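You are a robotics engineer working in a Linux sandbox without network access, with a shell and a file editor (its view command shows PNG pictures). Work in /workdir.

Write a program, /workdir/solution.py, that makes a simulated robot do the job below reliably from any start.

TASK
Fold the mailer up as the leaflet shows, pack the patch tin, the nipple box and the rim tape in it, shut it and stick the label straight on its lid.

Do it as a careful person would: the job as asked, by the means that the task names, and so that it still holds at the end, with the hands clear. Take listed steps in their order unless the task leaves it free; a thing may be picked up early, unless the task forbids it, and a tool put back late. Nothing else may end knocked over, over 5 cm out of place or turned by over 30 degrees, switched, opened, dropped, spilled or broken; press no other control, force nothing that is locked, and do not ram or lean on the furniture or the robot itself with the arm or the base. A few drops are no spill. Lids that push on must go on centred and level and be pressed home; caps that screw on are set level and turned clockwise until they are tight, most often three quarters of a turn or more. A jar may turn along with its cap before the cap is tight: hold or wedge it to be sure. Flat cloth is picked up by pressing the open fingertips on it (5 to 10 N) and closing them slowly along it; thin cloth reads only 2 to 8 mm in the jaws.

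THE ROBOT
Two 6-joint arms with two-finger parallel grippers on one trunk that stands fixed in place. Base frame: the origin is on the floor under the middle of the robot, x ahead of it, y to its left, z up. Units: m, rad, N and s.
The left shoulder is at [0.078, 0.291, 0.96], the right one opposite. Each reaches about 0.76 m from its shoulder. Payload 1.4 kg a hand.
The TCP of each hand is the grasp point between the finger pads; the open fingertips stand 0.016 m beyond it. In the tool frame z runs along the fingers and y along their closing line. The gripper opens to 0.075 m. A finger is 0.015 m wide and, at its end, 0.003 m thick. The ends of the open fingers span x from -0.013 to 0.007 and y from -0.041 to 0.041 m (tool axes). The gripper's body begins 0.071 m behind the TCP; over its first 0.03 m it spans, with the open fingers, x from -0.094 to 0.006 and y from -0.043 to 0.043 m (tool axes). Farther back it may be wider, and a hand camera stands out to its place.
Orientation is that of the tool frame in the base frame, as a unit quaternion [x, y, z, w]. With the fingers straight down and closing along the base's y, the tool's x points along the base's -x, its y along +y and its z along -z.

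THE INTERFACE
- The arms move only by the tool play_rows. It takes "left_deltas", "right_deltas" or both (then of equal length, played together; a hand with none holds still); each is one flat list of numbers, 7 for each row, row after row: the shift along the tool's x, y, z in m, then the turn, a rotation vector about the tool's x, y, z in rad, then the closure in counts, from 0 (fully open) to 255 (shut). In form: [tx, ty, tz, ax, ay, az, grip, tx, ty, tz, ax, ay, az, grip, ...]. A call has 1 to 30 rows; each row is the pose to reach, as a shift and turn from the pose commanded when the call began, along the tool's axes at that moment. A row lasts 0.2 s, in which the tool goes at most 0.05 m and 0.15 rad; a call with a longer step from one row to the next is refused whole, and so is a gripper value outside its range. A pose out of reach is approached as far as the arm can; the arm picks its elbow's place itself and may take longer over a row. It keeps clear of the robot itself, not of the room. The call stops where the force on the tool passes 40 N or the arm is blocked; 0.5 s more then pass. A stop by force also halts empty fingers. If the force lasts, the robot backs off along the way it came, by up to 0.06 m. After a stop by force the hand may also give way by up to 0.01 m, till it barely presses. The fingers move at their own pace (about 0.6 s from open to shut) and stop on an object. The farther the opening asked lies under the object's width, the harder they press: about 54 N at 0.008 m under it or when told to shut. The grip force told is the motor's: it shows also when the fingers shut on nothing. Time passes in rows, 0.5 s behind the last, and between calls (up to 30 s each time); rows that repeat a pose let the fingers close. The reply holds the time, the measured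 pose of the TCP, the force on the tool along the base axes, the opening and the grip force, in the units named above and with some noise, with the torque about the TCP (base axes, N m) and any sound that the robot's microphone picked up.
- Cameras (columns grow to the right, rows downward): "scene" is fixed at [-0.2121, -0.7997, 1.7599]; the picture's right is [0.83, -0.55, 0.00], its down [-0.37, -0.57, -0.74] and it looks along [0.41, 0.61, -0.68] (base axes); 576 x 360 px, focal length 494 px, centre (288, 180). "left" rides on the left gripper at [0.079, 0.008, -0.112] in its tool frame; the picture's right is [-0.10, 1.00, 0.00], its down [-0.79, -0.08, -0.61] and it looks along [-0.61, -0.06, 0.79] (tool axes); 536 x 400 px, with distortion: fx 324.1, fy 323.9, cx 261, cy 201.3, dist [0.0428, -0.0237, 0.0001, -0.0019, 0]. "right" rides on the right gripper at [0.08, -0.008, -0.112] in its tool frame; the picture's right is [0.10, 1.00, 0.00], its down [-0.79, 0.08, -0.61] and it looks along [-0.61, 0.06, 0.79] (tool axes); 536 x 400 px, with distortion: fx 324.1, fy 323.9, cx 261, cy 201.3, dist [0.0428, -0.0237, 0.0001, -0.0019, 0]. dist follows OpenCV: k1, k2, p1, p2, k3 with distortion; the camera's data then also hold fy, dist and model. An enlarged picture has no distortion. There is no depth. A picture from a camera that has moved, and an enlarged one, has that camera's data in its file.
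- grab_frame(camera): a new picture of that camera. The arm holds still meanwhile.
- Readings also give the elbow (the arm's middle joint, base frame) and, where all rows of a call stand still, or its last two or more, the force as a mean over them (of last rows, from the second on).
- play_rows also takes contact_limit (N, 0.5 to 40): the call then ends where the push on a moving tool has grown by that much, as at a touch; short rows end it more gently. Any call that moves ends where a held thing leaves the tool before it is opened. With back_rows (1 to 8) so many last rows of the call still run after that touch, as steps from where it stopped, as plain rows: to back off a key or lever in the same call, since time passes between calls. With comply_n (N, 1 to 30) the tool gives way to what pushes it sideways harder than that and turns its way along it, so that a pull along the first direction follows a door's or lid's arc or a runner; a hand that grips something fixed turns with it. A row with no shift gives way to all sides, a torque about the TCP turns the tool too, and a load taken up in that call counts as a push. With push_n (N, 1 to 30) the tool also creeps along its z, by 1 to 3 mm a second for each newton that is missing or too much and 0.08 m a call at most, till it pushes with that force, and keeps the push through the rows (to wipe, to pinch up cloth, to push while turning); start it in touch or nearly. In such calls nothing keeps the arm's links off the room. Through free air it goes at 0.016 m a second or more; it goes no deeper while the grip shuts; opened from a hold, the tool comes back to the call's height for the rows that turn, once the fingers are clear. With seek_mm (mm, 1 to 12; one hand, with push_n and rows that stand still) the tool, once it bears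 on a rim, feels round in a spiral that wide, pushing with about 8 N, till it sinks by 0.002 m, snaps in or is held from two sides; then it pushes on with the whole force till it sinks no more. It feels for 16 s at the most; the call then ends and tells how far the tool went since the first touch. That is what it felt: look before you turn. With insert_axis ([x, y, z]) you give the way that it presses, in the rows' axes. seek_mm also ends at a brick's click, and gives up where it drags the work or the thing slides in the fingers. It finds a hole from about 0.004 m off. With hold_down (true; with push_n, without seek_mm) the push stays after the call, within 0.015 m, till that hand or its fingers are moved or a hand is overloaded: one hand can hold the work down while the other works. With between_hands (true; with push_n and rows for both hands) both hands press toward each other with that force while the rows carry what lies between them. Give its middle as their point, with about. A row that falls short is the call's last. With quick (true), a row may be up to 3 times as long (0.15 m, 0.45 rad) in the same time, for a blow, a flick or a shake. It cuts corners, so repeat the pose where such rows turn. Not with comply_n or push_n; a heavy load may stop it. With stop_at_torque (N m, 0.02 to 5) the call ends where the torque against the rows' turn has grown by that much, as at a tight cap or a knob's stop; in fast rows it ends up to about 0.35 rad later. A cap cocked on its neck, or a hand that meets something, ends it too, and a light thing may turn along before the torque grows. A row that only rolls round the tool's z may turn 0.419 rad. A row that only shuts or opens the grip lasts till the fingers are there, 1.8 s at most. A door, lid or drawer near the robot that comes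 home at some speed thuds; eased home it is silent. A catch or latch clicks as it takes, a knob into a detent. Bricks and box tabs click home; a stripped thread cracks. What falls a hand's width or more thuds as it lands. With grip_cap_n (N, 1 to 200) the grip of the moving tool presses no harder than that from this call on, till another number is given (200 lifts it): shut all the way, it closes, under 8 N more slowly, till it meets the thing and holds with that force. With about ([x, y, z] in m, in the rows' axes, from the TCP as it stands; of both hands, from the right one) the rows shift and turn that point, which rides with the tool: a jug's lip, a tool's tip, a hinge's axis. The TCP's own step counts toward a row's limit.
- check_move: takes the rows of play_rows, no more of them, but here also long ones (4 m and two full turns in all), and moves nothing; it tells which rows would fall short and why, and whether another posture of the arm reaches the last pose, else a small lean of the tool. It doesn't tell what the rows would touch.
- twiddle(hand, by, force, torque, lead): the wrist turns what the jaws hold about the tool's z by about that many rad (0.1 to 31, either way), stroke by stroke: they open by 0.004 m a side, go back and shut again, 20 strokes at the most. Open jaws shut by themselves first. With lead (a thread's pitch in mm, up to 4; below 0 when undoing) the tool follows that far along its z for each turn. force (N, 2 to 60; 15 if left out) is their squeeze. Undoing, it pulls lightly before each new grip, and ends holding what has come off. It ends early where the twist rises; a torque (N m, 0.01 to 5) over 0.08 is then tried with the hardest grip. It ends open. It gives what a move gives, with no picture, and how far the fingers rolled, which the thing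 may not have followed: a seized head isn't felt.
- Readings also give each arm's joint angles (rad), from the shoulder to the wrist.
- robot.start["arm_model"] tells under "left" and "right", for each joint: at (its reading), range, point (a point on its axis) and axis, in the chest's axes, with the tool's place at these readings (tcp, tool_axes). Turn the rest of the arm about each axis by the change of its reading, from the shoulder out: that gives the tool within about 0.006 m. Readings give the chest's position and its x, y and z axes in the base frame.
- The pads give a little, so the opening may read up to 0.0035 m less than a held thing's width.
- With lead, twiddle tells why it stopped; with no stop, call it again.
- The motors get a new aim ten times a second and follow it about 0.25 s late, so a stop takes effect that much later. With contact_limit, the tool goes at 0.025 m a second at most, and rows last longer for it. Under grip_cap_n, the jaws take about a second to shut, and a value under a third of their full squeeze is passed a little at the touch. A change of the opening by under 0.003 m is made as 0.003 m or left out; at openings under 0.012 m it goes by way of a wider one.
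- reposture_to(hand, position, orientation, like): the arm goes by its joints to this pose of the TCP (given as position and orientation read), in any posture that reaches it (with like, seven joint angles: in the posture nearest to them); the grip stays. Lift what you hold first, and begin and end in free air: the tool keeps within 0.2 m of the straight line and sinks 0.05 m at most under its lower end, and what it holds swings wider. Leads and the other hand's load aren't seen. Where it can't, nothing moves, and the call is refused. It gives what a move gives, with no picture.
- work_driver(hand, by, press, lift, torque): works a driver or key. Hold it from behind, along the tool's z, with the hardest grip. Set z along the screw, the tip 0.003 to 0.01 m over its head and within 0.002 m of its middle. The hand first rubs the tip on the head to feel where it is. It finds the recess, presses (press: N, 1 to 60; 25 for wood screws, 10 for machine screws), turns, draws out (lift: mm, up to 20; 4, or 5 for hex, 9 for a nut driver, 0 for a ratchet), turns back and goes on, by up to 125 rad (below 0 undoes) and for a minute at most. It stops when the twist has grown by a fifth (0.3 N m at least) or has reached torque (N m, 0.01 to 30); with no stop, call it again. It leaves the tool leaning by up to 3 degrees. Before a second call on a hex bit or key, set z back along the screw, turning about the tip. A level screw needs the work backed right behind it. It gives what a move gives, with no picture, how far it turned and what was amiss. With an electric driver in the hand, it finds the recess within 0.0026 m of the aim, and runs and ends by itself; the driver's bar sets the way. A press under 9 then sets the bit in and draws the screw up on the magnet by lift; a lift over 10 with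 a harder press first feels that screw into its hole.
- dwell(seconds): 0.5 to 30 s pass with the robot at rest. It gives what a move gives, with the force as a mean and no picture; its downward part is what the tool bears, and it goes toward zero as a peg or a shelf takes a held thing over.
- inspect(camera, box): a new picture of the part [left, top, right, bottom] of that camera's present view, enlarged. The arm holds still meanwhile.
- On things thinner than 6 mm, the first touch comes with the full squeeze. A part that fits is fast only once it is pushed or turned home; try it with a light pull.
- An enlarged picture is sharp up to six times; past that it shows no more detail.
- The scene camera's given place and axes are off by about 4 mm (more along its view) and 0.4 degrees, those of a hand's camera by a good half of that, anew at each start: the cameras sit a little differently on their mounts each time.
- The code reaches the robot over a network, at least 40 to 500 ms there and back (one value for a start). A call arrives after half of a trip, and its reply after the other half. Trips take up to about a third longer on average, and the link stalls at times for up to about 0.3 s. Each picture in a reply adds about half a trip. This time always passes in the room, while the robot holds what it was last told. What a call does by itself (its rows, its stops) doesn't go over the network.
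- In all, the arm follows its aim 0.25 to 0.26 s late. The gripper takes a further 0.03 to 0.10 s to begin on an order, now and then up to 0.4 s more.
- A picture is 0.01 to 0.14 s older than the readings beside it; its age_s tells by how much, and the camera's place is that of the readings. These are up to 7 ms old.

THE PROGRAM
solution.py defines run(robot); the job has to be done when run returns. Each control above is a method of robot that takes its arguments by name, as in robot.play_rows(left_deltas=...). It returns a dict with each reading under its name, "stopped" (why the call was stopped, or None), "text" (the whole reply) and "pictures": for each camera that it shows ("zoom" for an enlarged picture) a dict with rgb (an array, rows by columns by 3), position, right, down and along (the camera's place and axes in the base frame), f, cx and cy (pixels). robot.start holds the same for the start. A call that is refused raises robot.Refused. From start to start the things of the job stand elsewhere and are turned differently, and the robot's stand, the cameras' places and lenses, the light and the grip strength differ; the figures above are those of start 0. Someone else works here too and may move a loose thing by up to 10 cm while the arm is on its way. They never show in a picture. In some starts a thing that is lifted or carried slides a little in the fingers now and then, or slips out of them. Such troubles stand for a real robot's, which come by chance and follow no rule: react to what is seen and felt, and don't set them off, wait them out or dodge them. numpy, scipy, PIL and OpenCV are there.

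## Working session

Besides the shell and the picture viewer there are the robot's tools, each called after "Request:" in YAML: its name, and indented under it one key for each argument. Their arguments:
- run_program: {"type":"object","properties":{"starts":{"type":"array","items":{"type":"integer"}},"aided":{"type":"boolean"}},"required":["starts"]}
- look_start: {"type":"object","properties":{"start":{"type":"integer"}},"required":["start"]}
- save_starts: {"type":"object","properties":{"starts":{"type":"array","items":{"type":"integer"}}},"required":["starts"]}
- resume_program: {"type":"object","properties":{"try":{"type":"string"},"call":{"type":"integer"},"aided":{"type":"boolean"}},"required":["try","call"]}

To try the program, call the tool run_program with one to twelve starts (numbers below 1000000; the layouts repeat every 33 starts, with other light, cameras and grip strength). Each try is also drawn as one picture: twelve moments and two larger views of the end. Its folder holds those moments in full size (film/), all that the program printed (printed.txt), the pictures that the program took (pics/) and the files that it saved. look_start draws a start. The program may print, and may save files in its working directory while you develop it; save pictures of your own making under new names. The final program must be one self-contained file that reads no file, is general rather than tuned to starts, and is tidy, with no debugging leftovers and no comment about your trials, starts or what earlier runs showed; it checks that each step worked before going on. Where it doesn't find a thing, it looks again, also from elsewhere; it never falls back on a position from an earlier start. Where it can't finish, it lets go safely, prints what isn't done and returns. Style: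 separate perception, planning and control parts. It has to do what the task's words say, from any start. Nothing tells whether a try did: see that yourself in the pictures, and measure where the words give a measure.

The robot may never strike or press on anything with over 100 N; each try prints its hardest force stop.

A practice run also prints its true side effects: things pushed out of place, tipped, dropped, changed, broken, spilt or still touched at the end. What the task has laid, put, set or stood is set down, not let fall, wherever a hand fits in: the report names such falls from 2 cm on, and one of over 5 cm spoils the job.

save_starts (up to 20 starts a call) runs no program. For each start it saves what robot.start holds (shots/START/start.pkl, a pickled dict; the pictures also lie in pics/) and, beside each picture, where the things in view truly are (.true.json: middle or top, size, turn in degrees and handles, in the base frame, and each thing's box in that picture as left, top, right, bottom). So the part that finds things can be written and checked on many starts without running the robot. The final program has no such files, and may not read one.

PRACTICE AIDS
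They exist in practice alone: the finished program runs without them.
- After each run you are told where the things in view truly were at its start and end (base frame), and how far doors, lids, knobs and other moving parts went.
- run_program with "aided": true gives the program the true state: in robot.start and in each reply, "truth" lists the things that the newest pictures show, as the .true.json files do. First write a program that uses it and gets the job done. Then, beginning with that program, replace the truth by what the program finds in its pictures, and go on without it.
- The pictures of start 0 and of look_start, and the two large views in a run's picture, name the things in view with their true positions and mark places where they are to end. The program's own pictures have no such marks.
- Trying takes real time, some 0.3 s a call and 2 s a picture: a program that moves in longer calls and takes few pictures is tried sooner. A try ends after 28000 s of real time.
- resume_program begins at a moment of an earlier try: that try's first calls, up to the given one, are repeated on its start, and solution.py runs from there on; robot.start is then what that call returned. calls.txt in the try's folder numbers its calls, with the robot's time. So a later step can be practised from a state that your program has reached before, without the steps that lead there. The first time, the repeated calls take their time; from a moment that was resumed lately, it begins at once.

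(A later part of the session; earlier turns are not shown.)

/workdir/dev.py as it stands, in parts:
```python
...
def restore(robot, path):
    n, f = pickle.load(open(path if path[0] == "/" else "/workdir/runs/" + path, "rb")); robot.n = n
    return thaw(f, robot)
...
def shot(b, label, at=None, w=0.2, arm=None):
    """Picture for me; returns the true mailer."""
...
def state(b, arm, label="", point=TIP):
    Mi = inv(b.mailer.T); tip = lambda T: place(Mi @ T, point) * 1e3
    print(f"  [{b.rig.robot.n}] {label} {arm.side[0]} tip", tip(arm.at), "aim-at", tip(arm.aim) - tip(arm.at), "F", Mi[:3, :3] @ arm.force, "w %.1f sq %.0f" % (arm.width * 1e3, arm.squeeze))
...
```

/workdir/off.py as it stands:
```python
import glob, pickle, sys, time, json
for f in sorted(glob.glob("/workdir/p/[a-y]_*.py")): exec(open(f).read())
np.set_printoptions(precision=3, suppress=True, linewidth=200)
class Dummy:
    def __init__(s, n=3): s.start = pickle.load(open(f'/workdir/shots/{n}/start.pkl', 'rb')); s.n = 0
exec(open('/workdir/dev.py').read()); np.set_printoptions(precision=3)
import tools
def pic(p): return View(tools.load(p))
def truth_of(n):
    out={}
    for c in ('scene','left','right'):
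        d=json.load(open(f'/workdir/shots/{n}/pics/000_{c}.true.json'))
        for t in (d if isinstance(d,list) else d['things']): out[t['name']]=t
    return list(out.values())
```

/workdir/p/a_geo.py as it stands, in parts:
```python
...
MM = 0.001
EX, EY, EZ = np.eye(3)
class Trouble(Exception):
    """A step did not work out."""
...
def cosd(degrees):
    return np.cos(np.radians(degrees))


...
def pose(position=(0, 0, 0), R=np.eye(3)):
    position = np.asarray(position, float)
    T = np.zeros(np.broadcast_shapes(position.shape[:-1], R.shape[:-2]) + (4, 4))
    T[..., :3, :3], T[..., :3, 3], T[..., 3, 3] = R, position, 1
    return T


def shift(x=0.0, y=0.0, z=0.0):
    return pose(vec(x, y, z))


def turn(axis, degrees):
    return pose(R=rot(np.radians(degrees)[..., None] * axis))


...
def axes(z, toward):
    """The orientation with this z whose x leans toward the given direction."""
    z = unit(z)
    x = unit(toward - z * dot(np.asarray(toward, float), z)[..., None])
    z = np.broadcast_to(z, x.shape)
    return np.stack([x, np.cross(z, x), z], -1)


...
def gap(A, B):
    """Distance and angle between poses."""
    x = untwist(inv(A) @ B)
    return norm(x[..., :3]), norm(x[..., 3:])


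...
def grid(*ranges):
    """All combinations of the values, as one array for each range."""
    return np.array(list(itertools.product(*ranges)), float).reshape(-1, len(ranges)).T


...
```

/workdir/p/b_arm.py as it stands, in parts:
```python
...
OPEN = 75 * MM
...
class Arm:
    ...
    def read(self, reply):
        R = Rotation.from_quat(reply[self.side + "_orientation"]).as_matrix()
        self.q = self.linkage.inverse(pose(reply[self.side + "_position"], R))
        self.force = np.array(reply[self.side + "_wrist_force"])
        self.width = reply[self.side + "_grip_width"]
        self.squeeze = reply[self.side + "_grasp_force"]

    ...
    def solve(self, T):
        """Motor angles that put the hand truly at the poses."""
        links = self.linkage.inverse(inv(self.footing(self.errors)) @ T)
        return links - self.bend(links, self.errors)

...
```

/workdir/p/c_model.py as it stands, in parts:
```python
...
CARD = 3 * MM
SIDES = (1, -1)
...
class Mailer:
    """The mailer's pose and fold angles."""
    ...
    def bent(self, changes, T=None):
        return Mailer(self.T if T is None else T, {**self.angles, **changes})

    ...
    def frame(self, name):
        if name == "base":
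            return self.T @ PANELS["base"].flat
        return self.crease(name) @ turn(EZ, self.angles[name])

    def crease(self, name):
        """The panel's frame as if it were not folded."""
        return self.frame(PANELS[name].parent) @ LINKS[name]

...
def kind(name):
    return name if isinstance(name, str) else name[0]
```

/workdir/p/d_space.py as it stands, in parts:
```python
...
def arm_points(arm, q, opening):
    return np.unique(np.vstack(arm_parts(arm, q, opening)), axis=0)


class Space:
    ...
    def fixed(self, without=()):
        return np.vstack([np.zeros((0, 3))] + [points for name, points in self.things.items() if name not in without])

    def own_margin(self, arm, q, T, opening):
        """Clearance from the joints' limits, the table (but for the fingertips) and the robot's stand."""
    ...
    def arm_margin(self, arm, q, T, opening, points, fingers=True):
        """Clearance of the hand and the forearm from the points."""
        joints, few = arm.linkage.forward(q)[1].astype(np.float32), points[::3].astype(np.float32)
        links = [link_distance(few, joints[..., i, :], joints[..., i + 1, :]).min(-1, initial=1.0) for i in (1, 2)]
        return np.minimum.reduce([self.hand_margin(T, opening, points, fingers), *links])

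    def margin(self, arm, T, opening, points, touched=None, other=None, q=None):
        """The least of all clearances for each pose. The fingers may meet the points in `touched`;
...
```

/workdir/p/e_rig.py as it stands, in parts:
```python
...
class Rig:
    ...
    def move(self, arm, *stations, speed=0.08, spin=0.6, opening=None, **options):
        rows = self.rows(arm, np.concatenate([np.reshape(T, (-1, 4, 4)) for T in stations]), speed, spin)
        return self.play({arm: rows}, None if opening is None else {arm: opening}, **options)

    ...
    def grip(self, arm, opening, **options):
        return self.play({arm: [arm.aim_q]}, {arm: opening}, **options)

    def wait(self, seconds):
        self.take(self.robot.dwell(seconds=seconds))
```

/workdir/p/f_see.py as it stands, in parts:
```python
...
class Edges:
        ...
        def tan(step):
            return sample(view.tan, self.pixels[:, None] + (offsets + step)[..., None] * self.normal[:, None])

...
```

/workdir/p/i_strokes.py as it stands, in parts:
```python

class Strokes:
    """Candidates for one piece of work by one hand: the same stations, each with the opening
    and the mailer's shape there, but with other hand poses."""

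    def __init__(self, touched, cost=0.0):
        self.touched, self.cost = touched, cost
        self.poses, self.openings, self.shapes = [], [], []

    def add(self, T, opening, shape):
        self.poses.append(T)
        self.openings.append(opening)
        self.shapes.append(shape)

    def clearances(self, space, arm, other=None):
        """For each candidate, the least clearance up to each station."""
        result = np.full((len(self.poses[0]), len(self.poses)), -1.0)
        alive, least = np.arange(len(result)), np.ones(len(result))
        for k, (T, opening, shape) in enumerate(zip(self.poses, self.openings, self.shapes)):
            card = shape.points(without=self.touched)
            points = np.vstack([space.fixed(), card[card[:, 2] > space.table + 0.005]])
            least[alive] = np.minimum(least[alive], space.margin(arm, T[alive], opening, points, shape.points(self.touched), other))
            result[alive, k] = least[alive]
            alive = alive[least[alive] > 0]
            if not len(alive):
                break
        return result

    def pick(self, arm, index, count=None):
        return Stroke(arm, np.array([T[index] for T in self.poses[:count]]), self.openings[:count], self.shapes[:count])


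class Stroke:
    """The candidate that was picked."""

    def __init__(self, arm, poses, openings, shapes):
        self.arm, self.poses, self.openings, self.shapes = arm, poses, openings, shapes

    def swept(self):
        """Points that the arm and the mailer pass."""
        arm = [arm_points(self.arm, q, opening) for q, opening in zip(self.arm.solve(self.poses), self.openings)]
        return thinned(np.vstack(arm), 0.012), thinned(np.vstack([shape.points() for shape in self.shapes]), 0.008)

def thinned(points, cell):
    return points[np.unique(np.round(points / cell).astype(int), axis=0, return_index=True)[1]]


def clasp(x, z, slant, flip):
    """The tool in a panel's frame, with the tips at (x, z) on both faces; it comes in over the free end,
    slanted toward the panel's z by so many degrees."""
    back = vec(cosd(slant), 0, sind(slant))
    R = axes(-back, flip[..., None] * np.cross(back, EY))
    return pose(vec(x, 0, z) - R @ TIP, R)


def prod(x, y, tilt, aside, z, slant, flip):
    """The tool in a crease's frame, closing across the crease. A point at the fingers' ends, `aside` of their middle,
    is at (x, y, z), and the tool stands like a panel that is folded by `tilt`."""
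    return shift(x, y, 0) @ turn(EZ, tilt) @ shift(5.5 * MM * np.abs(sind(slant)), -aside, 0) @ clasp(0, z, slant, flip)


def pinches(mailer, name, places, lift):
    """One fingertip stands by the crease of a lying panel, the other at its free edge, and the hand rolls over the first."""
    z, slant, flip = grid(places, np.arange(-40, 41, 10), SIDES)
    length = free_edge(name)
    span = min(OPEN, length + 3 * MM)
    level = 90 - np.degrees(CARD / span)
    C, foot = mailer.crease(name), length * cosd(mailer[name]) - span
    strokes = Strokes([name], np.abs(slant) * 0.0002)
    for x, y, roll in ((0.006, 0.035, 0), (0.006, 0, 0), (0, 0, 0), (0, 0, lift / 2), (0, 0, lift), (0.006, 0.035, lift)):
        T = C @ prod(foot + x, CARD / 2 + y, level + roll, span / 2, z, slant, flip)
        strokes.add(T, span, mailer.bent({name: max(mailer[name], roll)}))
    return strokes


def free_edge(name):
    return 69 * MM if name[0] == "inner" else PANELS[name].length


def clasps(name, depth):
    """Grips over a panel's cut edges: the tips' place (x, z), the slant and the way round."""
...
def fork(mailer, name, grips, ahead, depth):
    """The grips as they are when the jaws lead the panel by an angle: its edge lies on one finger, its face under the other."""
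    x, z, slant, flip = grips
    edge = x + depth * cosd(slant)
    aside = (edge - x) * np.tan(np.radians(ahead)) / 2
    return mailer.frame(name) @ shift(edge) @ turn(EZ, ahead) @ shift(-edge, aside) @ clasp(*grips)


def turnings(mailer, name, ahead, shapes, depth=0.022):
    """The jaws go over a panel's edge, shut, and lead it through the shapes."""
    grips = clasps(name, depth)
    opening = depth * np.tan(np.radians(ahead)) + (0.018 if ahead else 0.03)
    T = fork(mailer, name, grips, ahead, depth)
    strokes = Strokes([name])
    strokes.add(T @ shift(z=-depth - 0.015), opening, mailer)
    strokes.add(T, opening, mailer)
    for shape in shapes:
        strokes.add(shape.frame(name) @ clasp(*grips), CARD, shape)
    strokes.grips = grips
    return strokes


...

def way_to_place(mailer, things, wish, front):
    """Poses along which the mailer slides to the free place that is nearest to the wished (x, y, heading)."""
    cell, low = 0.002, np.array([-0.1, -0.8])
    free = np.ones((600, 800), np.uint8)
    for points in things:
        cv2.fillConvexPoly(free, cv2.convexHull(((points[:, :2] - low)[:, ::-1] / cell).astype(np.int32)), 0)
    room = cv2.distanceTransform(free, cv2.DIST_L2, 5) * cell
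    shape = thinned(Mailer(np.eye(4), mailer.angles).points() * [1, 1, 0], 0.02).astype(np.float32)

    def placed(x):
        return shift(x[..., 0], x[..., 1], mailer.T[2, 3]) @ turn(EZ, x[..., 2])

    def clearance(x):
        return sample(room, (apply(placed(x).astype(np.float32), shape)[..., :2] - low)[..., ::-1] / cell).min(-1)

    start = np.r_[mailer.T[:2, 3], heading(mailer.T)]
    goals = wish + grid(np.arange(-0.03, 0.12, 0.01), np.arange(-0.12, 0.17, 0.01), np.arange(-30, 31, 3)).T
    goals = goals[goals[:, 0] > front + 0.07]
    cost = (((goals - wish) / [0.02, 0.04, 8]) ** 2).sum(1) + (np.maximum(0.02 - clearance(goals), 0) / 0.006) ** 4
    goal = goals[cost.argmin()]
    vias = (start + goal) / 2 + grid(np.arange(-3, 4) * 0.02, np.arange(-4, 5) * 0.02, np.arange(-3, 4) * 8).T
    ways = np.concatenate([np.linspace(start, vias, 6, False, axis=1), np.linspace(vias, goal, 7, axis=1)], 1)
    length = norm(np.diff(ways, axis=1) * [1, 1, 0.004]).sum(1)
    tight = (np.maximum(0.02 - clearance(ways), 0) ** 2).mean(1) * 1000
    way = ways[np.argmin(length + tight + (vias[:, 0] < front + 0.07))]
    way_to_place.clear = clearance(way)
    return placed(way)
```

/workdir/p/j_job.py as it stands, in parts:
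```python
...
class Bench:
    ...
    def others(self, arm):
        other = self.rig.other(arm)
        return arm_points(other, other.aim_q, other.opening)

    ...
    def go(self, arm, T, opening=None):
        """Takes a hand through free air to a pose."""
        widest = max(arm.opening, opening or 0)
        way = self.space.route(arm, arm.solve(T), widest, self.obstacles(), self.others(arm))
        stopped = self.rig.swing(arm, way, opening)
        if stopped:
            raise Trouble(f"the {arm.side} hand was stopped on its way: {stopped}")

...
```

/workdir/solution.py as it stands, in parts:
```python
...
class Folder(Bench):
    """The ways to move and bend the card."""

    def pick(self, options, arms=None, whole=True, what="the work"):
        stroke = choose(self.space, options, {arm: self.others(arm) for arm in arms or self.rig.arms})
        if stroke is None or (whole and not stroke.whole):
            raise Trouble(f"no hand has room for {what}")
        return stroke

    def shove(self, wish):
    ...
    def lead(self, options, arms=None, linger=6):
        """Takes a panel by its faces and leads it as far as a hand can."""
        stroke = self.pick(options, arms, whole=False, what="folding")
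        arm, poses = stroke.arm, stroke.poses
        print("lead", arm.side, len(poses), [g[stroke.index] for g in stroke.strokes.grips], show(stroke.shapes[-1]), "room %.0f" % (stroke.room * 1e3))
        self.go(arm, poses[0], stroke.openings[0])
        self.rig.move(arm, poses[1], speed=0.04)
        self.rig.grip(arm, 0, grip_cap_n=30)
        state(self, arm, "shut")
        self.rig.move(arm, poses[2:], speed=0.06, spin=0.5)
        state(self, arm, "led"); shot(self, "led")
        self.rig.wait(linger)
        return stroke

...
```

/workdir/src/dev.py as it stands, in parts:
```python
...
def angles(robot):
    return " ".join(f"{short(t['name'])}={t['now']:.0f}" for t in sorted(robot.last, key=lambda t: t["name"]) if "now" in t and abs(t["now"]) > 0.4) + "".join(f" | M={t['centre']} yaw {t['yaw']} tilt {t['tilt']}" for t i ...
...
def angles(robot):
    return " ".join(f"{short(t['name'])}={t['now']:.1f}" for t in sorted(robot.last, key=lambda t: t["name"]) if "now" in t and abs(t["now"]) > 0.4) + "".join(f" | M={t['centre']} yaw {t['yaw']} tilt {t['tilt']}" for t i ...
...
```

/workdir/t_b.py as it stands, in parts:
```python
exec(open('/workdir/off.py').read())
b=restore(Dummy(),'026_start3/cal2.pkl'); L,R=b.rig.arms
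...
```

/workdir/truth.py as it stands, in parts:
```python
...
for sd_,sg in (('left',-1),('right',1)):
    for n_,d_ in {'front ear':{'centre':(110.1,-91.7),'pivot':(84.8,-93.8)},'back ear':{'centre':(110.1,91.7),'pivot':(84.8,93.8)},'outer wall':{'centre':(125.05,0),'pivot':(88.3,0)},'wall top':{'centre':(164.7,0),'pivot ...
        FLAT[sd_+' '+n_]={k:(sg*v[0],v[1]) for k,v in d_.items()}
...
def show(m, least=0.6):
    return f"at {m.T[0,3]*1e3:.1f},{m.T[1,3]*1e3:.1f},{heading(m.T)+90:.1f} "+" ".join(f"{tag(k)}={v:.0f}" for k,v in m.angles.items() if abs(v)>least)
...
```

```bash
cd /workdir && python3 - <<'E'
s=open('p/i_strokes.py').read()
a=s.index('class Strokes:'); z=s.index('def thinned(')
s=s[:a]+'''class Strokes:
    """Candidates for one piece of work by one hand: the same stations, each with its stage of the work,
    the opening and the mailer's shape there, but with other hand poses."""

    def __init__(self, touched, cost=0.0):
        self.touched, self.cost = touched, cost
        self.stations = []

    def add(self, stage, T, opening, shape):
        self.stations.append((stage, T, opening, shape))

    def clearances(self, space, arm, other, need):
        """Each candidate's least clearance, as far as that is above the need."""
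        least = np.ones(len(self.stations[0][1]))
        for _, T, opening, shape in sorted(self.stations, key=lambda station: station is not self.stations[0]):
            alive = np.flatnonzero(least > need)
            if not len(alive):
                break
            card = shape.points(without=self.touched)
            points = np.vstack([space.fixed(), card[card[:, 2] > space.table + 0.005]])
            least[alive] = np.minimum(least[alive], space.margin(arm, T[alive], opening, points, shape.points(self.touched), other))
        return least


class Stroke:
    """The candidate that was picked."""

    def __init__(self, arm, strokes, index, room):
        self.arm, self.room, self.index, self.strokes = arm, room, index, strokes
        self.stages, poses, self.openings, self.shapes = zip(*strokes.stations)
        self.poses = np.array([T[index] for T in poses])

    def __getitem__(self, stage):
        return self.poses[[name == stage for name in self.stages]]

    def opening(self, stage):
        return self.openings[self.stages.index(stage)]

    def swept(self):
        """Points that the arm passes."""
        return thinned(np.vstack([arm_points(self.arm, q, opening) for q, opening in zip(self.arm.solve(self.poses), self.openings)]), 0.012)


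def choose(space, options, others, need=0.004):
    """Of the candidates for any of the arms, the one with the most room for its cost; None if none is free."""
    best, worth = None, -np.inf
    for strokes, (arm, other) in itertools.product(options, others.items()):
        room = strokes.clearances(space, arm, other, need)
        value = np.where(room > need, np.minimum(room, 0.02) - strokes.cost, -np.inf)
        if value.max(initial=-np.inf) > worth:
            best, worth = Stroke(arm, strokes, value.argmax(), room[value.argmax()]), value.max()
    return best


def course(mailer, *changes, step=12):
    """The shapes on the mailer's way through the changes of its angles."""
    shapes = [mailer]
    for change in changes:
        start = shapes[-1]
        count = int(np.ceil(max(abs(value - start[name]) for name, value in change.items()) / step))
        shapes += [start.bent({name: start[name] + (value - start[name]) * k / count for name, value in change.items()})
                   for k in range(1, count + 1)]
    return shapes


'''+s[z:]
a=s.index('def pinches('); z=s.index('def free_edge(')
s=s[:a]+'''def pinches(mailer, name, places, lift):
    """One fingertip stands by the crease of a lying panel, the other at its free edge, and the hand rolls over the first."""
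    z, slant, flip = grid(places, np.arange(-40, 41, 10), SIDES)
    length = free_edge(name)
    span = min(OPEN, length + 3 * MM)
    level = 90 - np.degrees(CARD / span)
    C, foot = mailer.crease(name), length * cosd(mailer[name]) - span
    strokes = Strokes([name], np.abs(slant) * 0.0003 + np.abs(z) * 0.02)
    stations = [("in", 0.006, 0.035, 0), ("down", 0.006, 0, 0), ("down", 0, 0, 0)]
    stations += [("roll", 0, 0, roll) for roll in np.linspace(0, lift, 5)] + [("out", 0.006, 0.04, lift)]
    for stage, x, y, roll in stations:
        T = C @ prod(foot + x, CARD / 2 + y, level + roll, span / 2, z, slant, flip)
        strokes.add(stage, T, span, mailer.bent({name: mailer[name] + roll}))
    return strokes


'''+s[z:]
a=s.index('def turnings('); z=s.index('def way_to_place(')
s=s[:a]+'''def turnings(mailer, name, ahead, there, back, depth=0.022):
    """The jaws go over a panel's edge, shut, lead the card through the changes `there` and `back`, and leave."""
    grips = clasps(name, depth)
    opening = 0.018 + depth * np.tan(np.radians(abs(ahead))) if ahead else 0.03
    T = fork(mailer, name, grips, ahead, depth)
    strokes = Strokes([name])
    strokes.add("in", T @ shift(z=-depth - 0.015), opening, mailer)
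    strokes.add("over", T, opening, mailer)
    shapes = course(mailer.bent({name: mailer[name] + ahead}), *there)
    for stage, shape in [("there", shape) for shape in shapes] + [("back", shape) for shape in course(shapes[-1], *back)]:
        T = shape.frame(name) @ clasp(*grips)
        strokes.add(stage, T, CARD, shape)
    strokes.add("open", T, 0.036, shape)
    strokes.add("out", T @ shift(z=-depth - 0.015), 0.036, shape)
    strokes.grips = grips
    return strokes


def presses(spots, shapes, surface=CARD / 2, opening=0.07):
    """Both open fingertips come down on the mailer, about one of the spots, and go along with it through the shapes."""
    i, way, slant, flip = grid(range(len(spots)), np.arange(0, 180, 30), np.arange(-45, 46, 15), SIDES)
    spot = np.array(spots)[i.astype(int)]
    local = shift(*spot.T, surface) @ turn(EZ, way) @ turn(EX, 90) @ prod(0, 0, 90, 0, 0, slant, flip)
    strokes = Strokes(["base"], np.abs(slant) * 0.0001)
    strokes.add("in", shift(z=0.04) @ shapes[0].T @ local, opening, shapes[0])
    for shape in shapes:
        strokes.add("down", shape.T @ local, opening, shape)
    strokes.spot = spot
    return strokes


'''+s[z:]
s=s.replace("sorted(self.stations, key=lambda station: station is not self.stations[0])","self.stations")
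open('p/i_strokes.py','w').write(s)
E
cat > p/k_fold.py <<'E'


class Folder(Bench):
    """The ways to move and bend the card."""

    keeps = 0.59

    def pick(self, *choices, arms=None):
        """The best stroke among the first options that have a free one."""
        for options in itertools.chain(*choices):
            stroke = choose(self.space, options, {arm: self.others(arm) for arm in arms or self.rig.arms})
            if stroke:
                return stroke
        raise Trouble("no hand has room for the work")

    def shove(self, wish):
        things = [points[points[:, 2] < self.space.table + 0.03] for points in self.space.things.values()]
        way = way_to_place(self.mailer, things, wish, self.front)
        stroke = self.pick([[presses([(0, 0), (0.03, 0), (-0.03, 0)], [self.mailer.bent({}, T) for T in way])]])
        rig, arm, down = self.rig, stroke.arm, shift(z=-0.003)
        self.go(arm, stroke["in"][0], stroke.opening("in"))
        rig.move(arm, down @ stroke["down"][0], speed=0.04)
        rig.move(arm, down @ stroke["down"][1:], speed=0.06, spin=0.3)
        for _ in range(2):
            state(self, arm, "drag")
            lag = (stroke.poses[-1] - arm.at)[:3, 3]
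            rig.move(arm, shift(*lag[:2]) @ arm.aim)
        state(self, arm, "drag")
        self.mailer = stroke.shapes[-1]
        rig.move(arm, down @ arm.at, shift(z=0.05) @ arm.at)
        return arm

    def pinch(self, names, arms=None):
        places = {"front": [-0.06, -0.03, 0.03, 0.06], "back ear": [-0.01, 0, 0.01], "inner": [-0.008, 0, 0.008]}
        stroke = self.pick(([pinches(self.mailer, name, places[kind(name)], lift) for name in names] for lift in (60, 50, 40)), arms=arms)
        rig, arm, roll = self.rig, stroke.arm, stroke["roll"]
        roll = shift(z=-0.006 - 0.017 * gap(roll[0], roll)[1]) @ roll
        self.go(arm, stroke["in"][0], stroke.opening("in"))
        rig.move(arm, stroke["down"], roll[0], speed=0.03)
        rig.grip(arm, 0, grip_cap_n=8)
        state(self, arm, "pinched")
        if not rig.move(arm, roll[1:], spin=0.4):
            state(self, arm, "rolled"); shot(self, "rolled")
            rig.wait(2)
            rig.move(arm, stroke["roll"][-1])
        rig.grip(arm, stroke.opening("out"))
        rig.move(arm, shift(z=0.04) @ arm.aim)
        return stroke

    def lead(self, stroke, linger=6):
        """Takes a panel by its faces, leads it along the stroke and lets it go."""
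        rig, arm = self.rig, stroke.arm
        print("lead", arm.side, np.array([g[stroke.index] for g in stroke.strokes.grips]) * [1e3, 1e3, 1, 1], show(stroke.shapes[stroke.stages.index("back")]), "room %.0f" % (stroke.room * 1e3))
        self.go(arm, stroke["in"][0], stroke.opening("in"))
        rig.move(arm, stroke["over"], speed=0.04)
        rig.move(arm, stroke["there"][0], opening=0, grip_cap_n=30, speed=0.03)
        state(self, arm, "shut"); shot(self, "shut")
        rig.move(arm, stroke["there"], speed=0.07, spin=0.5)
        state(self, arm, "led"); shot(self, "led")
        rig.wait(linger)
        rig.move(arm, stroke["back"], speed=0.1)
        rig.grip(arm, stroke.opening("open"))
        rig.move(arm, stroke["out"])

    def front_turnings(self):
        m = self.mailer
        for top in (147, 135, 120, 105, 90):
            yield [turnings(m, "front", ahead, [{"front": top}], [{"front": max(self.keeps * top, m["front"] + ahead)}])
                   for ahead in ((0,) if m["front"] > 65 else (0, 20, 35))]

    def back_turnings(self):
        m = self.mailer
        ears = [("back ear", side) for side in SIDES]
        for top in (147, 135, 120) if m["back"] > 25 else ():
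            rest = self.keeps * top
            yield [turnings(m, ear, ahead, [{"back": max(80, m["back"]), ear: 0}, {"back": min(top, 133)}, {"back": top, ear: min(0, 266 - 2 * top)}],
                            [{"back": min(top, 133), ear: 0}, {"back": rest}])
                   for ear in ears for ahead in {0, -min(m[ear], 30)}]
        for top in (90, 80, 70, 60, 50):
            yield [turnings(m, ear, ahead, [{"back": top}], [{"back": self.keeps * top - 3}])
                   for ear in ears if m[ear] > 12 or m["back"] > 20 for ahead in (0, 10, 20, 35)]
E
cat > t_c.py <<'E'
exec(open('/workdir/off.py').read())
b=restore(Dummy(),'028_start3/placed.pkl'); L,R=b.rig.arms; b.space.things={}
for a in (L,R): a.aim_q=a.solve(pose([0.22,0.42*a.sign,0.99],axes(-EZ,-EX)))
def M(x,y,yaw,ang={}): return Mailer(shift(x,y,0.7315)@turn(EZ,yaw-90.)).bent(ang)
POSES=[(0.36,0,0),(0.38,0,0),(0.33,0.05,-12),(0.36,0.09,3),(0.37,0.05,6),(0.35,0.04,-9)]
def tell(gen,arms=None):
    t0=time.time()
    try: s=b.pick(gen,arms=arms)
    except Trouble: print('   none %.1fs'%(time.time()-t0)); return None
    k=s.stages.index('back') if 'back' in s.stages else -1
    print('  ',s.arm.side,tag(s.strokes.touched[0]),(np.array([g[s.index] for g in s.strokes.grips])*[1e3,1e3,1,1]).round(),show(s.shapes[2])[12:],'->',show(s.shapes[k])[12:],'room %.0f %.1fs'%(s.room*1e3,time.time()-t0)); return s
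E
cat > /tmp/t.py <<'E'
exec(open('/workdir/t_c.py').read())
for p in POSES:
    print(p); b.mailer=M(*p,{'front':32})
    for i in range(3):
        s=tell(b.front_turnings())
        if not s: break
        top=max(x['front'] for x in s.shapes); b.mailer=b.mailer.bent({'front':0.59*top})
        if top>146: break
    b.mailer=M(*p,{'front':87,('back ear',1):30})
    for i in range(3):
        s=tell(b.back_turnings())
        if not s: break
        e=s.strokes.touched[0]; top=max(x['back'] for x in s.shapes); b.mailer=b.mailer.bent({'back':0.59*top-3,e:max(b.mailer[e],0.59*s.shapes[-1][e]) if top<100 else -10})
        if top>146: break
E
python3 /tmp/t.py
```

```text
(0.36, 0, 0)
   left front [ 43. -14.  30.   1.] ,0.0 front=67 -> ,0.0 front=135 room 12 0.2s
   right front [ 57. -13. -45.  -1.] ,0.0 front=80 -> ,0.0 front=147 room 14 0.1s
   right beR [ 24. -21. -15.   1.] ,0.0 front=87 beR=50 -> ,0.0 front=87 back=80 beR=50 room 10 0.3s
   right beR [ 26. -16. -30.   1.] ,0.0 front=87 back=44 beR=65 -> ,0.0 front=87 back=90 beR=65 room 9 0.3s
   right beR [ 34.  -7. -60.  -1.] ,0.0 front=87 back=50 beR=8 -> ,0.0 front=87 back=147 beR=-28 room 7 0.1s
(0.38, 0, 0)
   right front [ 47.  13. -45.  -1.] ,0.0 front=67 -> ,0.0 front=147 room 7 0.1s
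   right beR [ 30.   6. -15.   1.] ,0.0 front=87 beR=65 -> ,0.0 front=87 back=70 beR=65 room 13 0.3s
   right beR [ 26. -16. -30.   1.] ,0.0 front=87 back=38 beR=73 -> ,0.0 front=87 back=90 beR=73 room 13 0.3s
   right beR [ 34.  -7. -60.  -1.] ,0.0 front=87 back=50 beR=13 -> ,0.0 front=87 back=147 beR=-28 room 6 0.1s
(0.33, 0.05, -12)
   left front [51. 32. 15. -1.] 0,-12.0 front=67 -> 0,-12.0 front=135 room 5 0.1s
   right front [ 54. -47. -30.  -1.] 0,-12.0 front=80 -> 0,-12.0 front=147 room 21 0.1s
   right beR [ 32.  -4. -30.   1.] 0,-12.0 front=87 beR=65 -> 0,-12.0 front=87 back=80 beR=65 room 9 0.3s
   left beL [ 36. -11.  45.   1.] 0,-12.0 front=87 back=44 beR=38 beL=20 -> 0,-12.0 front=87 back=90 beR=38 beL=20 room 5 0.3s
   left beL [36.  5. 45.  1.] 0,-12.0 front=87 back=50 beR=38 beL=22 -> 0,-12.0 front=87 back=90 beR=38 beL=22 room 21 0.4s
(0.36, 0.09, 3)
   left front [ 43. -14.  30.   1.] 0,3.0 front=67 -> 0,3.0 front=135 room 11 0.2s
   left front [ 57. -29.  45.   1.] 0,3.0 front=80 -> 0,3.0 front=147 room 8 0.1s
   right beR [ 30.   6. -15.   1.] 0,3.0 front=87 beR=50 -> 0,3.0 front=87 back=70 beR=50 room 6 0.4s
   right beR [ 26. -16. -30.   1.] 0,3.0 front=87 back=38 beR=65 -> 0,3.0 front=87 back=90 beR=65 room 9 0.3s
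   left beL [36.  5. 45.  1.] 0,3.0 front=87 back=50 beR=38 beL=20 -> 0,3.0 front=87 back=90 beR=38 beL=20 room 15 0.4s
(0.37, 0.05, 6)
   left front [ 54. -54.  30.   1.] 0,6.0 front=67 -> 0,6.0 front=135 room 16 0.2s
   left front [57.  8. 45.  1.] 0,6.0 front=80 -> 0,6.0 front=147 room 17 0.1s
   right beR [ 29. -15.   0.   1.] 0,6.0 front=87 beR=65 -> 0,6.0 front=87 back=60 beR=65 room 12 0.4s
   right beR [ 26. -16. -30.   1.] 0,6.0 front=87 back=32 beR=73 -> 0,6.0 front=87 back=90 beR=73 room 13 0.3s
   right beR [ 26. -16. -30.   1.] 0,6.0 front=87 back=50 beR=78 -> 0,6.0 front=87 back=90 beR=78 room 14 0.4s
(0.35, 0.04, -9)
   left front [ 43. -14.  30.   1.] 0,-9.0 front=67 -> 0,-9.0 front=135 room 5 0.1s
   right front [ 57. -27. -45.  -1.] 0,-9.0 front=80 -> 0,-9.0 front=147 room 24 0.1s
   right beR [ 24. -21. -15.   1.] 0,-9.0 front=87 beR=65 -> 0,-9.0 front=87 back=80 beR=65 room 15 0.3s
   right beR [ 26. -16. -30.   1.] 0,-9.0 front=87 back=44 beR=73 -> 0,-9.0 front=87 back=90 beR=73 room 13 0.4s
   left beL [36.  5. 45.  1.] 0,-9.0 front=87 back=50 beR=43 beL=20 -> 0,-9.0 front=87 back=90 beR=43 beL=20 room 18 0.4s
```

```bash
cd /workdir && cat >> t_c.py <<'E'
def why(options,arms=None,top=2):
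    for arm in arms or (L,R):
        res=[]
        for st in options:
            tot=np.ones(len(st.stations[0][1])); parts=[]
            for stage,T,op,sh in st.stations:
                q=arm.solve(T); card=sh.points(without=st.touched); card=card[card[:,2]>0.735]
                p=np.stack([arm.linkage.room(q)*0.12,b.space.own_margin(arm,q,T,op),b.space.arm_margin(arm,q,T,op,card),b.space.arm_margin(arm,q,T,op,sh.points(st.touched),False)]); parts.append(p)
            parts=np.array(parts); tot=parts.min((0,1))
            for i in np.argsort(-tot)[:top]: res.append((tot[i],st,i,parts[:,:,i]))
        for t,st,i,p in sorted(res,key=lambda r:-r[0])[:top]:
            k,j=np.unravel_index(p.argmin(),p.shape); q=arm.solve(st.stations[k][1][i]); lim=np.minimum(q-arm.linkage.limits[:,0],arm.linkage.limits[:,1]-q); lim[2]=min(lim[2],(q[2]-.25)/2); lim[4]-=.15
            print('    ',arm.side,tag(st.touched[0]),(np.array([g[i] for g in st.grips])*[1e3,1e3,1,1]).round() if hasattr(st,'grips') else i,'%.0f'%(t*1e3),['joint%d'%lim.argmin(),'table/stand','card','touched'][j],'at',st.stations[k][0],show(st.stations[k][3])[12:], '| mins',(p.min(0)*1e3).round())
E
cat > /tmp/t.py <<'E'
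exec(open('/workdir/t_c.py').read())
for p in POSES[2:]:
    print(p); b.mailer=M(*p,{'front':87,'back':50,('back ear',1):35})
    why(next(b.back_turnings()),top=1)
for fr in (87,0):
  for yaw in (-15,0,15):
    print('front',fr,'yaw',yaw)
    for y in (0.09,0.05,0,-0.05):
        row=[]
        for x in (0.28,0.31,0.34,0.37,0.40,0.43):
            b.mailer=M(x,y,yaw,{'front':fr,'back':50,('back ear',1):35}); s=choose(b.space,next(b.back_turnings()),{L:None,R:None},0.0)
            row.append('  . ' if s is None else f' {s.arm.side[0]}{s.room*1e3:2.0f}')
        print('  ',y,''.join(row))
E
python3 /tmp/t.py
```

```text
(0.33, 0.05, -12)
     left beR [  29.  -19. -120.    1.] -46 joint3 at in 0,-12.0 front=87 back=50 beR=35 | mins [-46. -46. -40.  48.]
     right beR [ 36.   0. -45.   1.] -13 card at there 0,-12.0 front=87 back=138 beR=-9 | mins [  5. -12. -13.  51.]
(0.36, 0.09, 3)
     left beL [ 36. -11.  45.   1.] -22 table/stand at there 0,3.0 front=87 back=133 beR=35 | mins [-13. -22.  15.  44.]
     right beR [ 29. -11. -45.  -1.] -6 table/stand at there 0,3.0 front=87 back=133 | mins [ 2. -6. 15. 55.]
(0.37, 0.05, 6)
     left beL [25. 13. 45.  1.] -4 table/stand at there 0,6.0 front=87 back=133 beR=35 | mins [-3. -4. 18. 54.]
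     right beR [ 29. -11. -45.  -1.] -6 table/stand at there 0,6.0 front=87 back=133 | mins [-1. -6. 15. 55.]
(0.35, 0.04, -9)
     left beR [  29.  -19. -120.    1.] -43 joint3 at in 0,-9.0 front=87 back=50 beR=35 | mins [-43. -43. -40.  48.]
     right beR [ 34.  -7. -60.  -1.] -8 joint5 at there 0,-9.0 front=87 back=112 | mins [-8. -8.  9. 55.]
front 87 yaw -15
   0.09   .   .   .   .   .   . 
   0.05   .   .   .   .   .   . 
   0   .   .   .   .   .   . 
   -0.05   .   .   .  r 7 r 9 r 7
front 87 yaw 0
   0.09  l 1  .   .   .   .   . 
   0.05   .  r 6 r 9  .   .   . 
   0   .  r 9 r 9  .   .   . 
   -0.05   .  r 9 r 3  .   .   . 
front 87 yaw 15
   0.09   .   .   .  l 3  .   . 
   0.05   .   .   .  l12  .   . 
   0   .   .   .   .   .   . 
   -0.05   .   .   .   .   .   . 
front 0 yaw -15
   0.09   .   .   .   .   .   . 
   0.05   .   .   .   .   .   . 
   0   .   .   .   .   .   . 
   -0.05   .   .   .  r 7 r 9 r 7
front 0 yaw 0
   0.09  l 1  .   .   .   .   . 
   0.05   .  r 6 r 9  .   .   . 
   0   .  r 9 r 9  .   .   . 
   -0.05   .  r 9 r 3  .   .   . 
front 0 yaw 15
   0.09   .   .   .  l 3  .   . 
   0.05   .   .   .  l12  .   . 
   0   .   .   .   .   .   . 
   -0.05   .   .   .   .   .   . 
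```

```bash
cd /workdir && cat > /tmp/t.py <<'E'
exec(open('/workdir/t_c.py').read())
TH=list(range(0,141,10))+[147]; PH=np.arange(-70,81,10)
def maps(m,arm,side):
    ear=('back ear',side); g=clasps(ear,0.022); G=clasp(*g); out=np.full((len(TH),len(PH),len(G)),-1.)
    for i,th in enumerate(TH):
        card=m.bent({'back':th}).points(without=[ear]); card=card[card[:,2]>0.735]
        for j,ph in enumerate(PH):
            if (th>95 and ph>0) or (th>133 and ph>266-2*th) or (th<30 and ph<0): continue
            s=m.bent({'back':th,ear:ph}); out[i,j]=b.space.margin(arm,s.frame(ear)@G,0.003,card)
    return g,out
for p in POSES:
    m=M(*p,{'front':87}); print(p)
    for arm,side in ((R,1),(L,-1)):
        g,c=maps(m,arm,side); v=c[-1]; res=[]
        for i in range(len(TH)-2,-1,-1):
            pad=np.pad(v,((2,2),(0,0)),constant_values=-1); v=np.minimum(c[i],np.max([pad[k:k+len(PH)] for k in range(5)],0))
            j,k=np.unravel_index(v.argmax(),v.shape); res.append((TH[i],v[j,k],PH[j],g[2][k],g[3][k]))
        print('  ',arm.side,' '.join(f'{t}:{x*1e3:.0f}({ph},{sl:.0f},{f:.0f})' for t,x,ph,sl,f in res[::-1] if t in (0,10,20,30,40,50,70) and x>-0.004))
E
time python3 /tmp/t.py
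```

```text
(0.36, 0, 0)
   right 40:9(10,-45,-1) 50:15(10,-45,-1) 70:15(0,-45,-1)
   left 40:10(10,45,1) 50:13(10,45,1) 70:18(0,45,1)
(0.38, 0, 0)
   right 40:6(10,-45,-1) 50:15(10,-45,-1) 70:15(0,-45,-1)
   left 40:2(10,45,1) 50:14(10,45,1) 70:18(0,45,1)
(0.33, 0.05, -12)
   right 30:-4(0,-60,-1) 40:6(0,-60,-1) 50:6(0,-60,-1) 70:15(-30,-60,-1)
   left 30:5(20,30,1) 40:8(20,45,1) 50:21(20,45,1) 70:21(20,45,1)
(0.36, 0.09, 3)
   right 50:-2(10,-60,-1) 70:15(0,-45,-1)
   left 20:-3(20,30,1) 30:5(20,45,1) 40:12(20,45,1) 50:16(10,45,1) 70:19(20,45,1)
(0.37, 0.05, 6)
   right 40:-3(10,-45,-1) 50:10(10,-45,-1) 70:15(0,-45,-1)
   left 40:10(10,45,1) 50:16(10,45,1) 70:19(10,45,1)
(0.35, 0.04, -9)
   right 40:7(0,-60,-1) 50:12(0,-60,-1) 70:15(-30,-60,-1)
   left 30:3(20,30,1) 40:9(20,45,1) 50:18(20,45,1) 70:21(20,45,1)
real	0m5.041s
user	0m4.859s
sys	0m0.301s
```

```bash
cd /workdir && python3 - <<'E'
s=open('p/k_fold.py').read()
a=s.index('    def back_turnings(self):')
s=s[:a]+'''    def back_turnings(self, m, ear):
        for top in (147, 135, 120) if m["back"] > 25 else ():
            yield [turnings(m, ear, ahead, [{"back": max(85, m["back"]), ear: 0}, {"back": top, ear: lag}],
                            [{"back": self.keeps * top, ear: 0}])
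                   for ahead in {0, -min(m[ear], 15), -min(m[ear], 30)} for lag in (-30, -45)]
        for top in (92, 80, 70, 60):
            yield [turnings(m, ear, ahead, [{"back": top, ear: last}], [{"back": self.keeps * top - 3}])
                   for ahead in (0, 10, 20, 35) for last in (30, 45, 60)]
'''
open('p/k_fold.py','w').write(s)
E
cat > /tmp/t.py <<'E'
exec(open('/workdir/t_c.py').read())
for p in POSES:
  print(p)
  for sd in SIDES:
    e=('back ear',sd); b.mailer=M(*p,{'front':87,e:30})
    for i in range(3):
        s=tell(b.back_turnings(b.mailer,e))
        if not s: break
        top=max(x['back'] for x in s.shapes); b.mailer=b.mailer.bent({'back':0.59*top-3,e:min(s.shapes[-1][e],0.59*max(x[e] for x in s.shapes)) if top<100 else -10})
        if top>146: break
E
python3 /tmp/t.py
```

```text
(0.36, 0, 0)
   right beR [ 24. -21. -15.   1.] ,0.0 front=87 beR=50 -> ,0.0 front=87 back=80 beR=60 room 11 0.8s
   right beR [ 26. -16. -30.   1.] ,0.0 front=87 back=44 beR=70 -> ,0.0 front=87 back=92 beR=60 room 10 0.7s
   right beR [ 34.  -7. -60.  -1.] ,0.0 front=87 back=51 beR=12 -> ,0.0 front=87 back=147 beR=-30 room 9 0.2s
   left beL [30. 15. 15. -1.] ,0.0 front=87 beL=50 -> ,0.0 front=87 back=80 beL=60 room 8 0.7s
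   left beL [22. 18. 30. -1.] ,0.0 front=87 back=44 beL=70 -> ,0.0 front=87 back=92 beL=60 room 11 0.6s
   left beL [30. 10. 60.  1.] ,0.0 front=87 back=51 beL=12 -> ,0.0 front=87 back=147 beL=-30 room 9 0.2s
(0.38, 0, 0)
   right beR [ 30.   6. -15.   1.] ,0.0 front=87 beR=40 -> ,0.0 front=87 back=70 beR=60 room 13 1.0s
   right beR [ 26. -16. -30.   1.] ,0.0 front=87 back=38 beR=70 -> ,0.0 front=87 back=92 beR=60 room 10 0.7s
   right beR [ 36.   0. -45.  -1.] ,0.0 front=87 back=51 beR=12 -> ,0.0 front=87 back=147 beR=-30 room 9 0.2s
   left beL [30. -1. 15. -1.] ,0.0 front=87 beL=50 -> ,0.0 front=87 back=70 beL=45 room 5 0.9s
   left beL [32.  9. 30. -1.] ,0.0 front=87 back=38 beL=50 -> ,0.0 front=87 back=92 beL=45 room 7 0.6s
   left beL [32.  9. 30. -1.] ,0.0 front=87 back=51 beL=64 -> ,0.0 front=87 back=92 beL=45 room 7 0.5s
(0.33, 0.05, -12)
   right beR [ 32.  -4. -30.   1.] 0,-12.0 front=87 beR=65 -> 0,-12.0 front=87 back=80 beR=60 room 9 0.8s
   right beR [ 32.  -4. -30.   1.] 0,-12.0 front=87 back=44 beR=73 -> 0,-12.0 front=87 back=80 beR=60 room 18 1.1s
   right beR [ 32.  -4. -30.   1.] 0,-12.0 front=87 back=44 beR=78 -> 0,-12.0 front=87 back=80 beR=60 room 18 1.2s
   left beL [30. -1. 15. -1.] 0,-12.0 front=87 beL=65 -> 0,-12.0 front=87 back=70 beL=60 room 7 0.9s
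   left beL [22. 18. 30. -1.] 0,-12.0 front=87 back=38 beL=73 -> 0,-12.0 front=87 back=92 beL=60 room 11 0.6s
   left beL [36.  5. 45.  1.] 0,-12.0 front=87 back=51 beL=13 -> 0,-12.0 front=87 back=147 beL=-30 room 12 0.2s
(0.36, 0.09, 3)
   right beR [ 30.   6. -15.   1.] 0,3.0 front=87 beR=40 -> 0,3.0 front=87 back=70 beR=60 room 13 1.1s
   right beR [ 26. -16. -30.   1.] 0,3.0 front=87 back=38 beR=70 -> 0,3.0 front=87 back=92 beR=60 room 10 0.7s
   right beR [ 26. -16. -30.   1.] 0,3.0 front=87 back=51 beR=62 -> 0,3.0 front=87 back=92 beR=60 room 10 0.8s
   left beL [20. 23. 15. -1.] 0,3.0 front=87 beL=65 -> 0,3.0 front=87 back=80 beL=60 room 11 0.7s
   left beL [22. 18. 30. -1.] 0,3.0 front=87 back=44 beL=73 -> 0,3.0 front=87 back=92 beL=60 room 11 0.6s
   left beL [36.  5. 45.  1.] 0,3.0 front=87 back=51 beL=13 -> 0,3.0 front=87 back=147 beL=-30 room 15 0.2s
(0.37, 0.05, 6)
   right beR [ 29. -15.   0.   1.] 0,6.0 front=87 beR=30 -> 0,6.0 front=87 back=60 beR=60 room 14 1.2s
   right beR [ 26. -16. -30.   1.] 0,6.0 front=87 back=32 beR=70 -> 0,6.0 front=87 back=92 beR=60 room 10 0.6s
   right beR [ 26. -16. -30.   1.] 0,6.0 front=87 back=51 beR=62 -> 0,6.0 front=87 back=92 beR=60 room 10 0.7s
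   left beL [20. 23. 15. -1.] 0,6.0 front=87 beL=50 -> 0,6.0 front=87 back=80 beL=60 room 14 0.8s
   left beL [22. 18. 30. -1.] 0,6.0 front=87 back=44 beL=70 -> 0,6.0 front=87 back=92 beL=60 room 11 0.6s
   left beL [36.  5. 45.  1.] 0,6.0 front=87 back=51 beL=12 -> 0,6.0 front=87 back=147 beL=-30 room 13 0.2s
(0.35, 0.04, -9)
   right beR [ 24. -21. -15.   1.] 0,-9.0 front=87 beR=50 -> 0,-9.0 front=87 back=80 beR=60 room 13 0.8s
   right beR [ 26. -16. -30.   1.] 0,-9.0 front=87 back=44 beR=70 -> 0,-9.0 front=87 back=92 beR=60 room 10 0.6s
   right beR [ 26. -16. -30.   1.] 0,-9.0 front=87 back=51 beR=62 -> 0,-9.0 front=87 back=92 beR=60 room 10 0.7s
   left beL [ 30. -17.  15.  -1.] 0,-9.0 front=87 beL=65 -> 0,-9.0 front=87 back=60 beL=60 room 15 1.2s
   left beL [22. 18. 30. -1.] 0,-9.0 front=87 back=32 beL=73 -> 0,-9.0 front=87 back=92 beL=60 room 11 0.6s
   left beL [36.  5. 45.  1.] 0,-9.0 front=87 back=51 beL=13 -> 0,-9.0 front=87 back=147 beL=-30 room 14 0.2s
```

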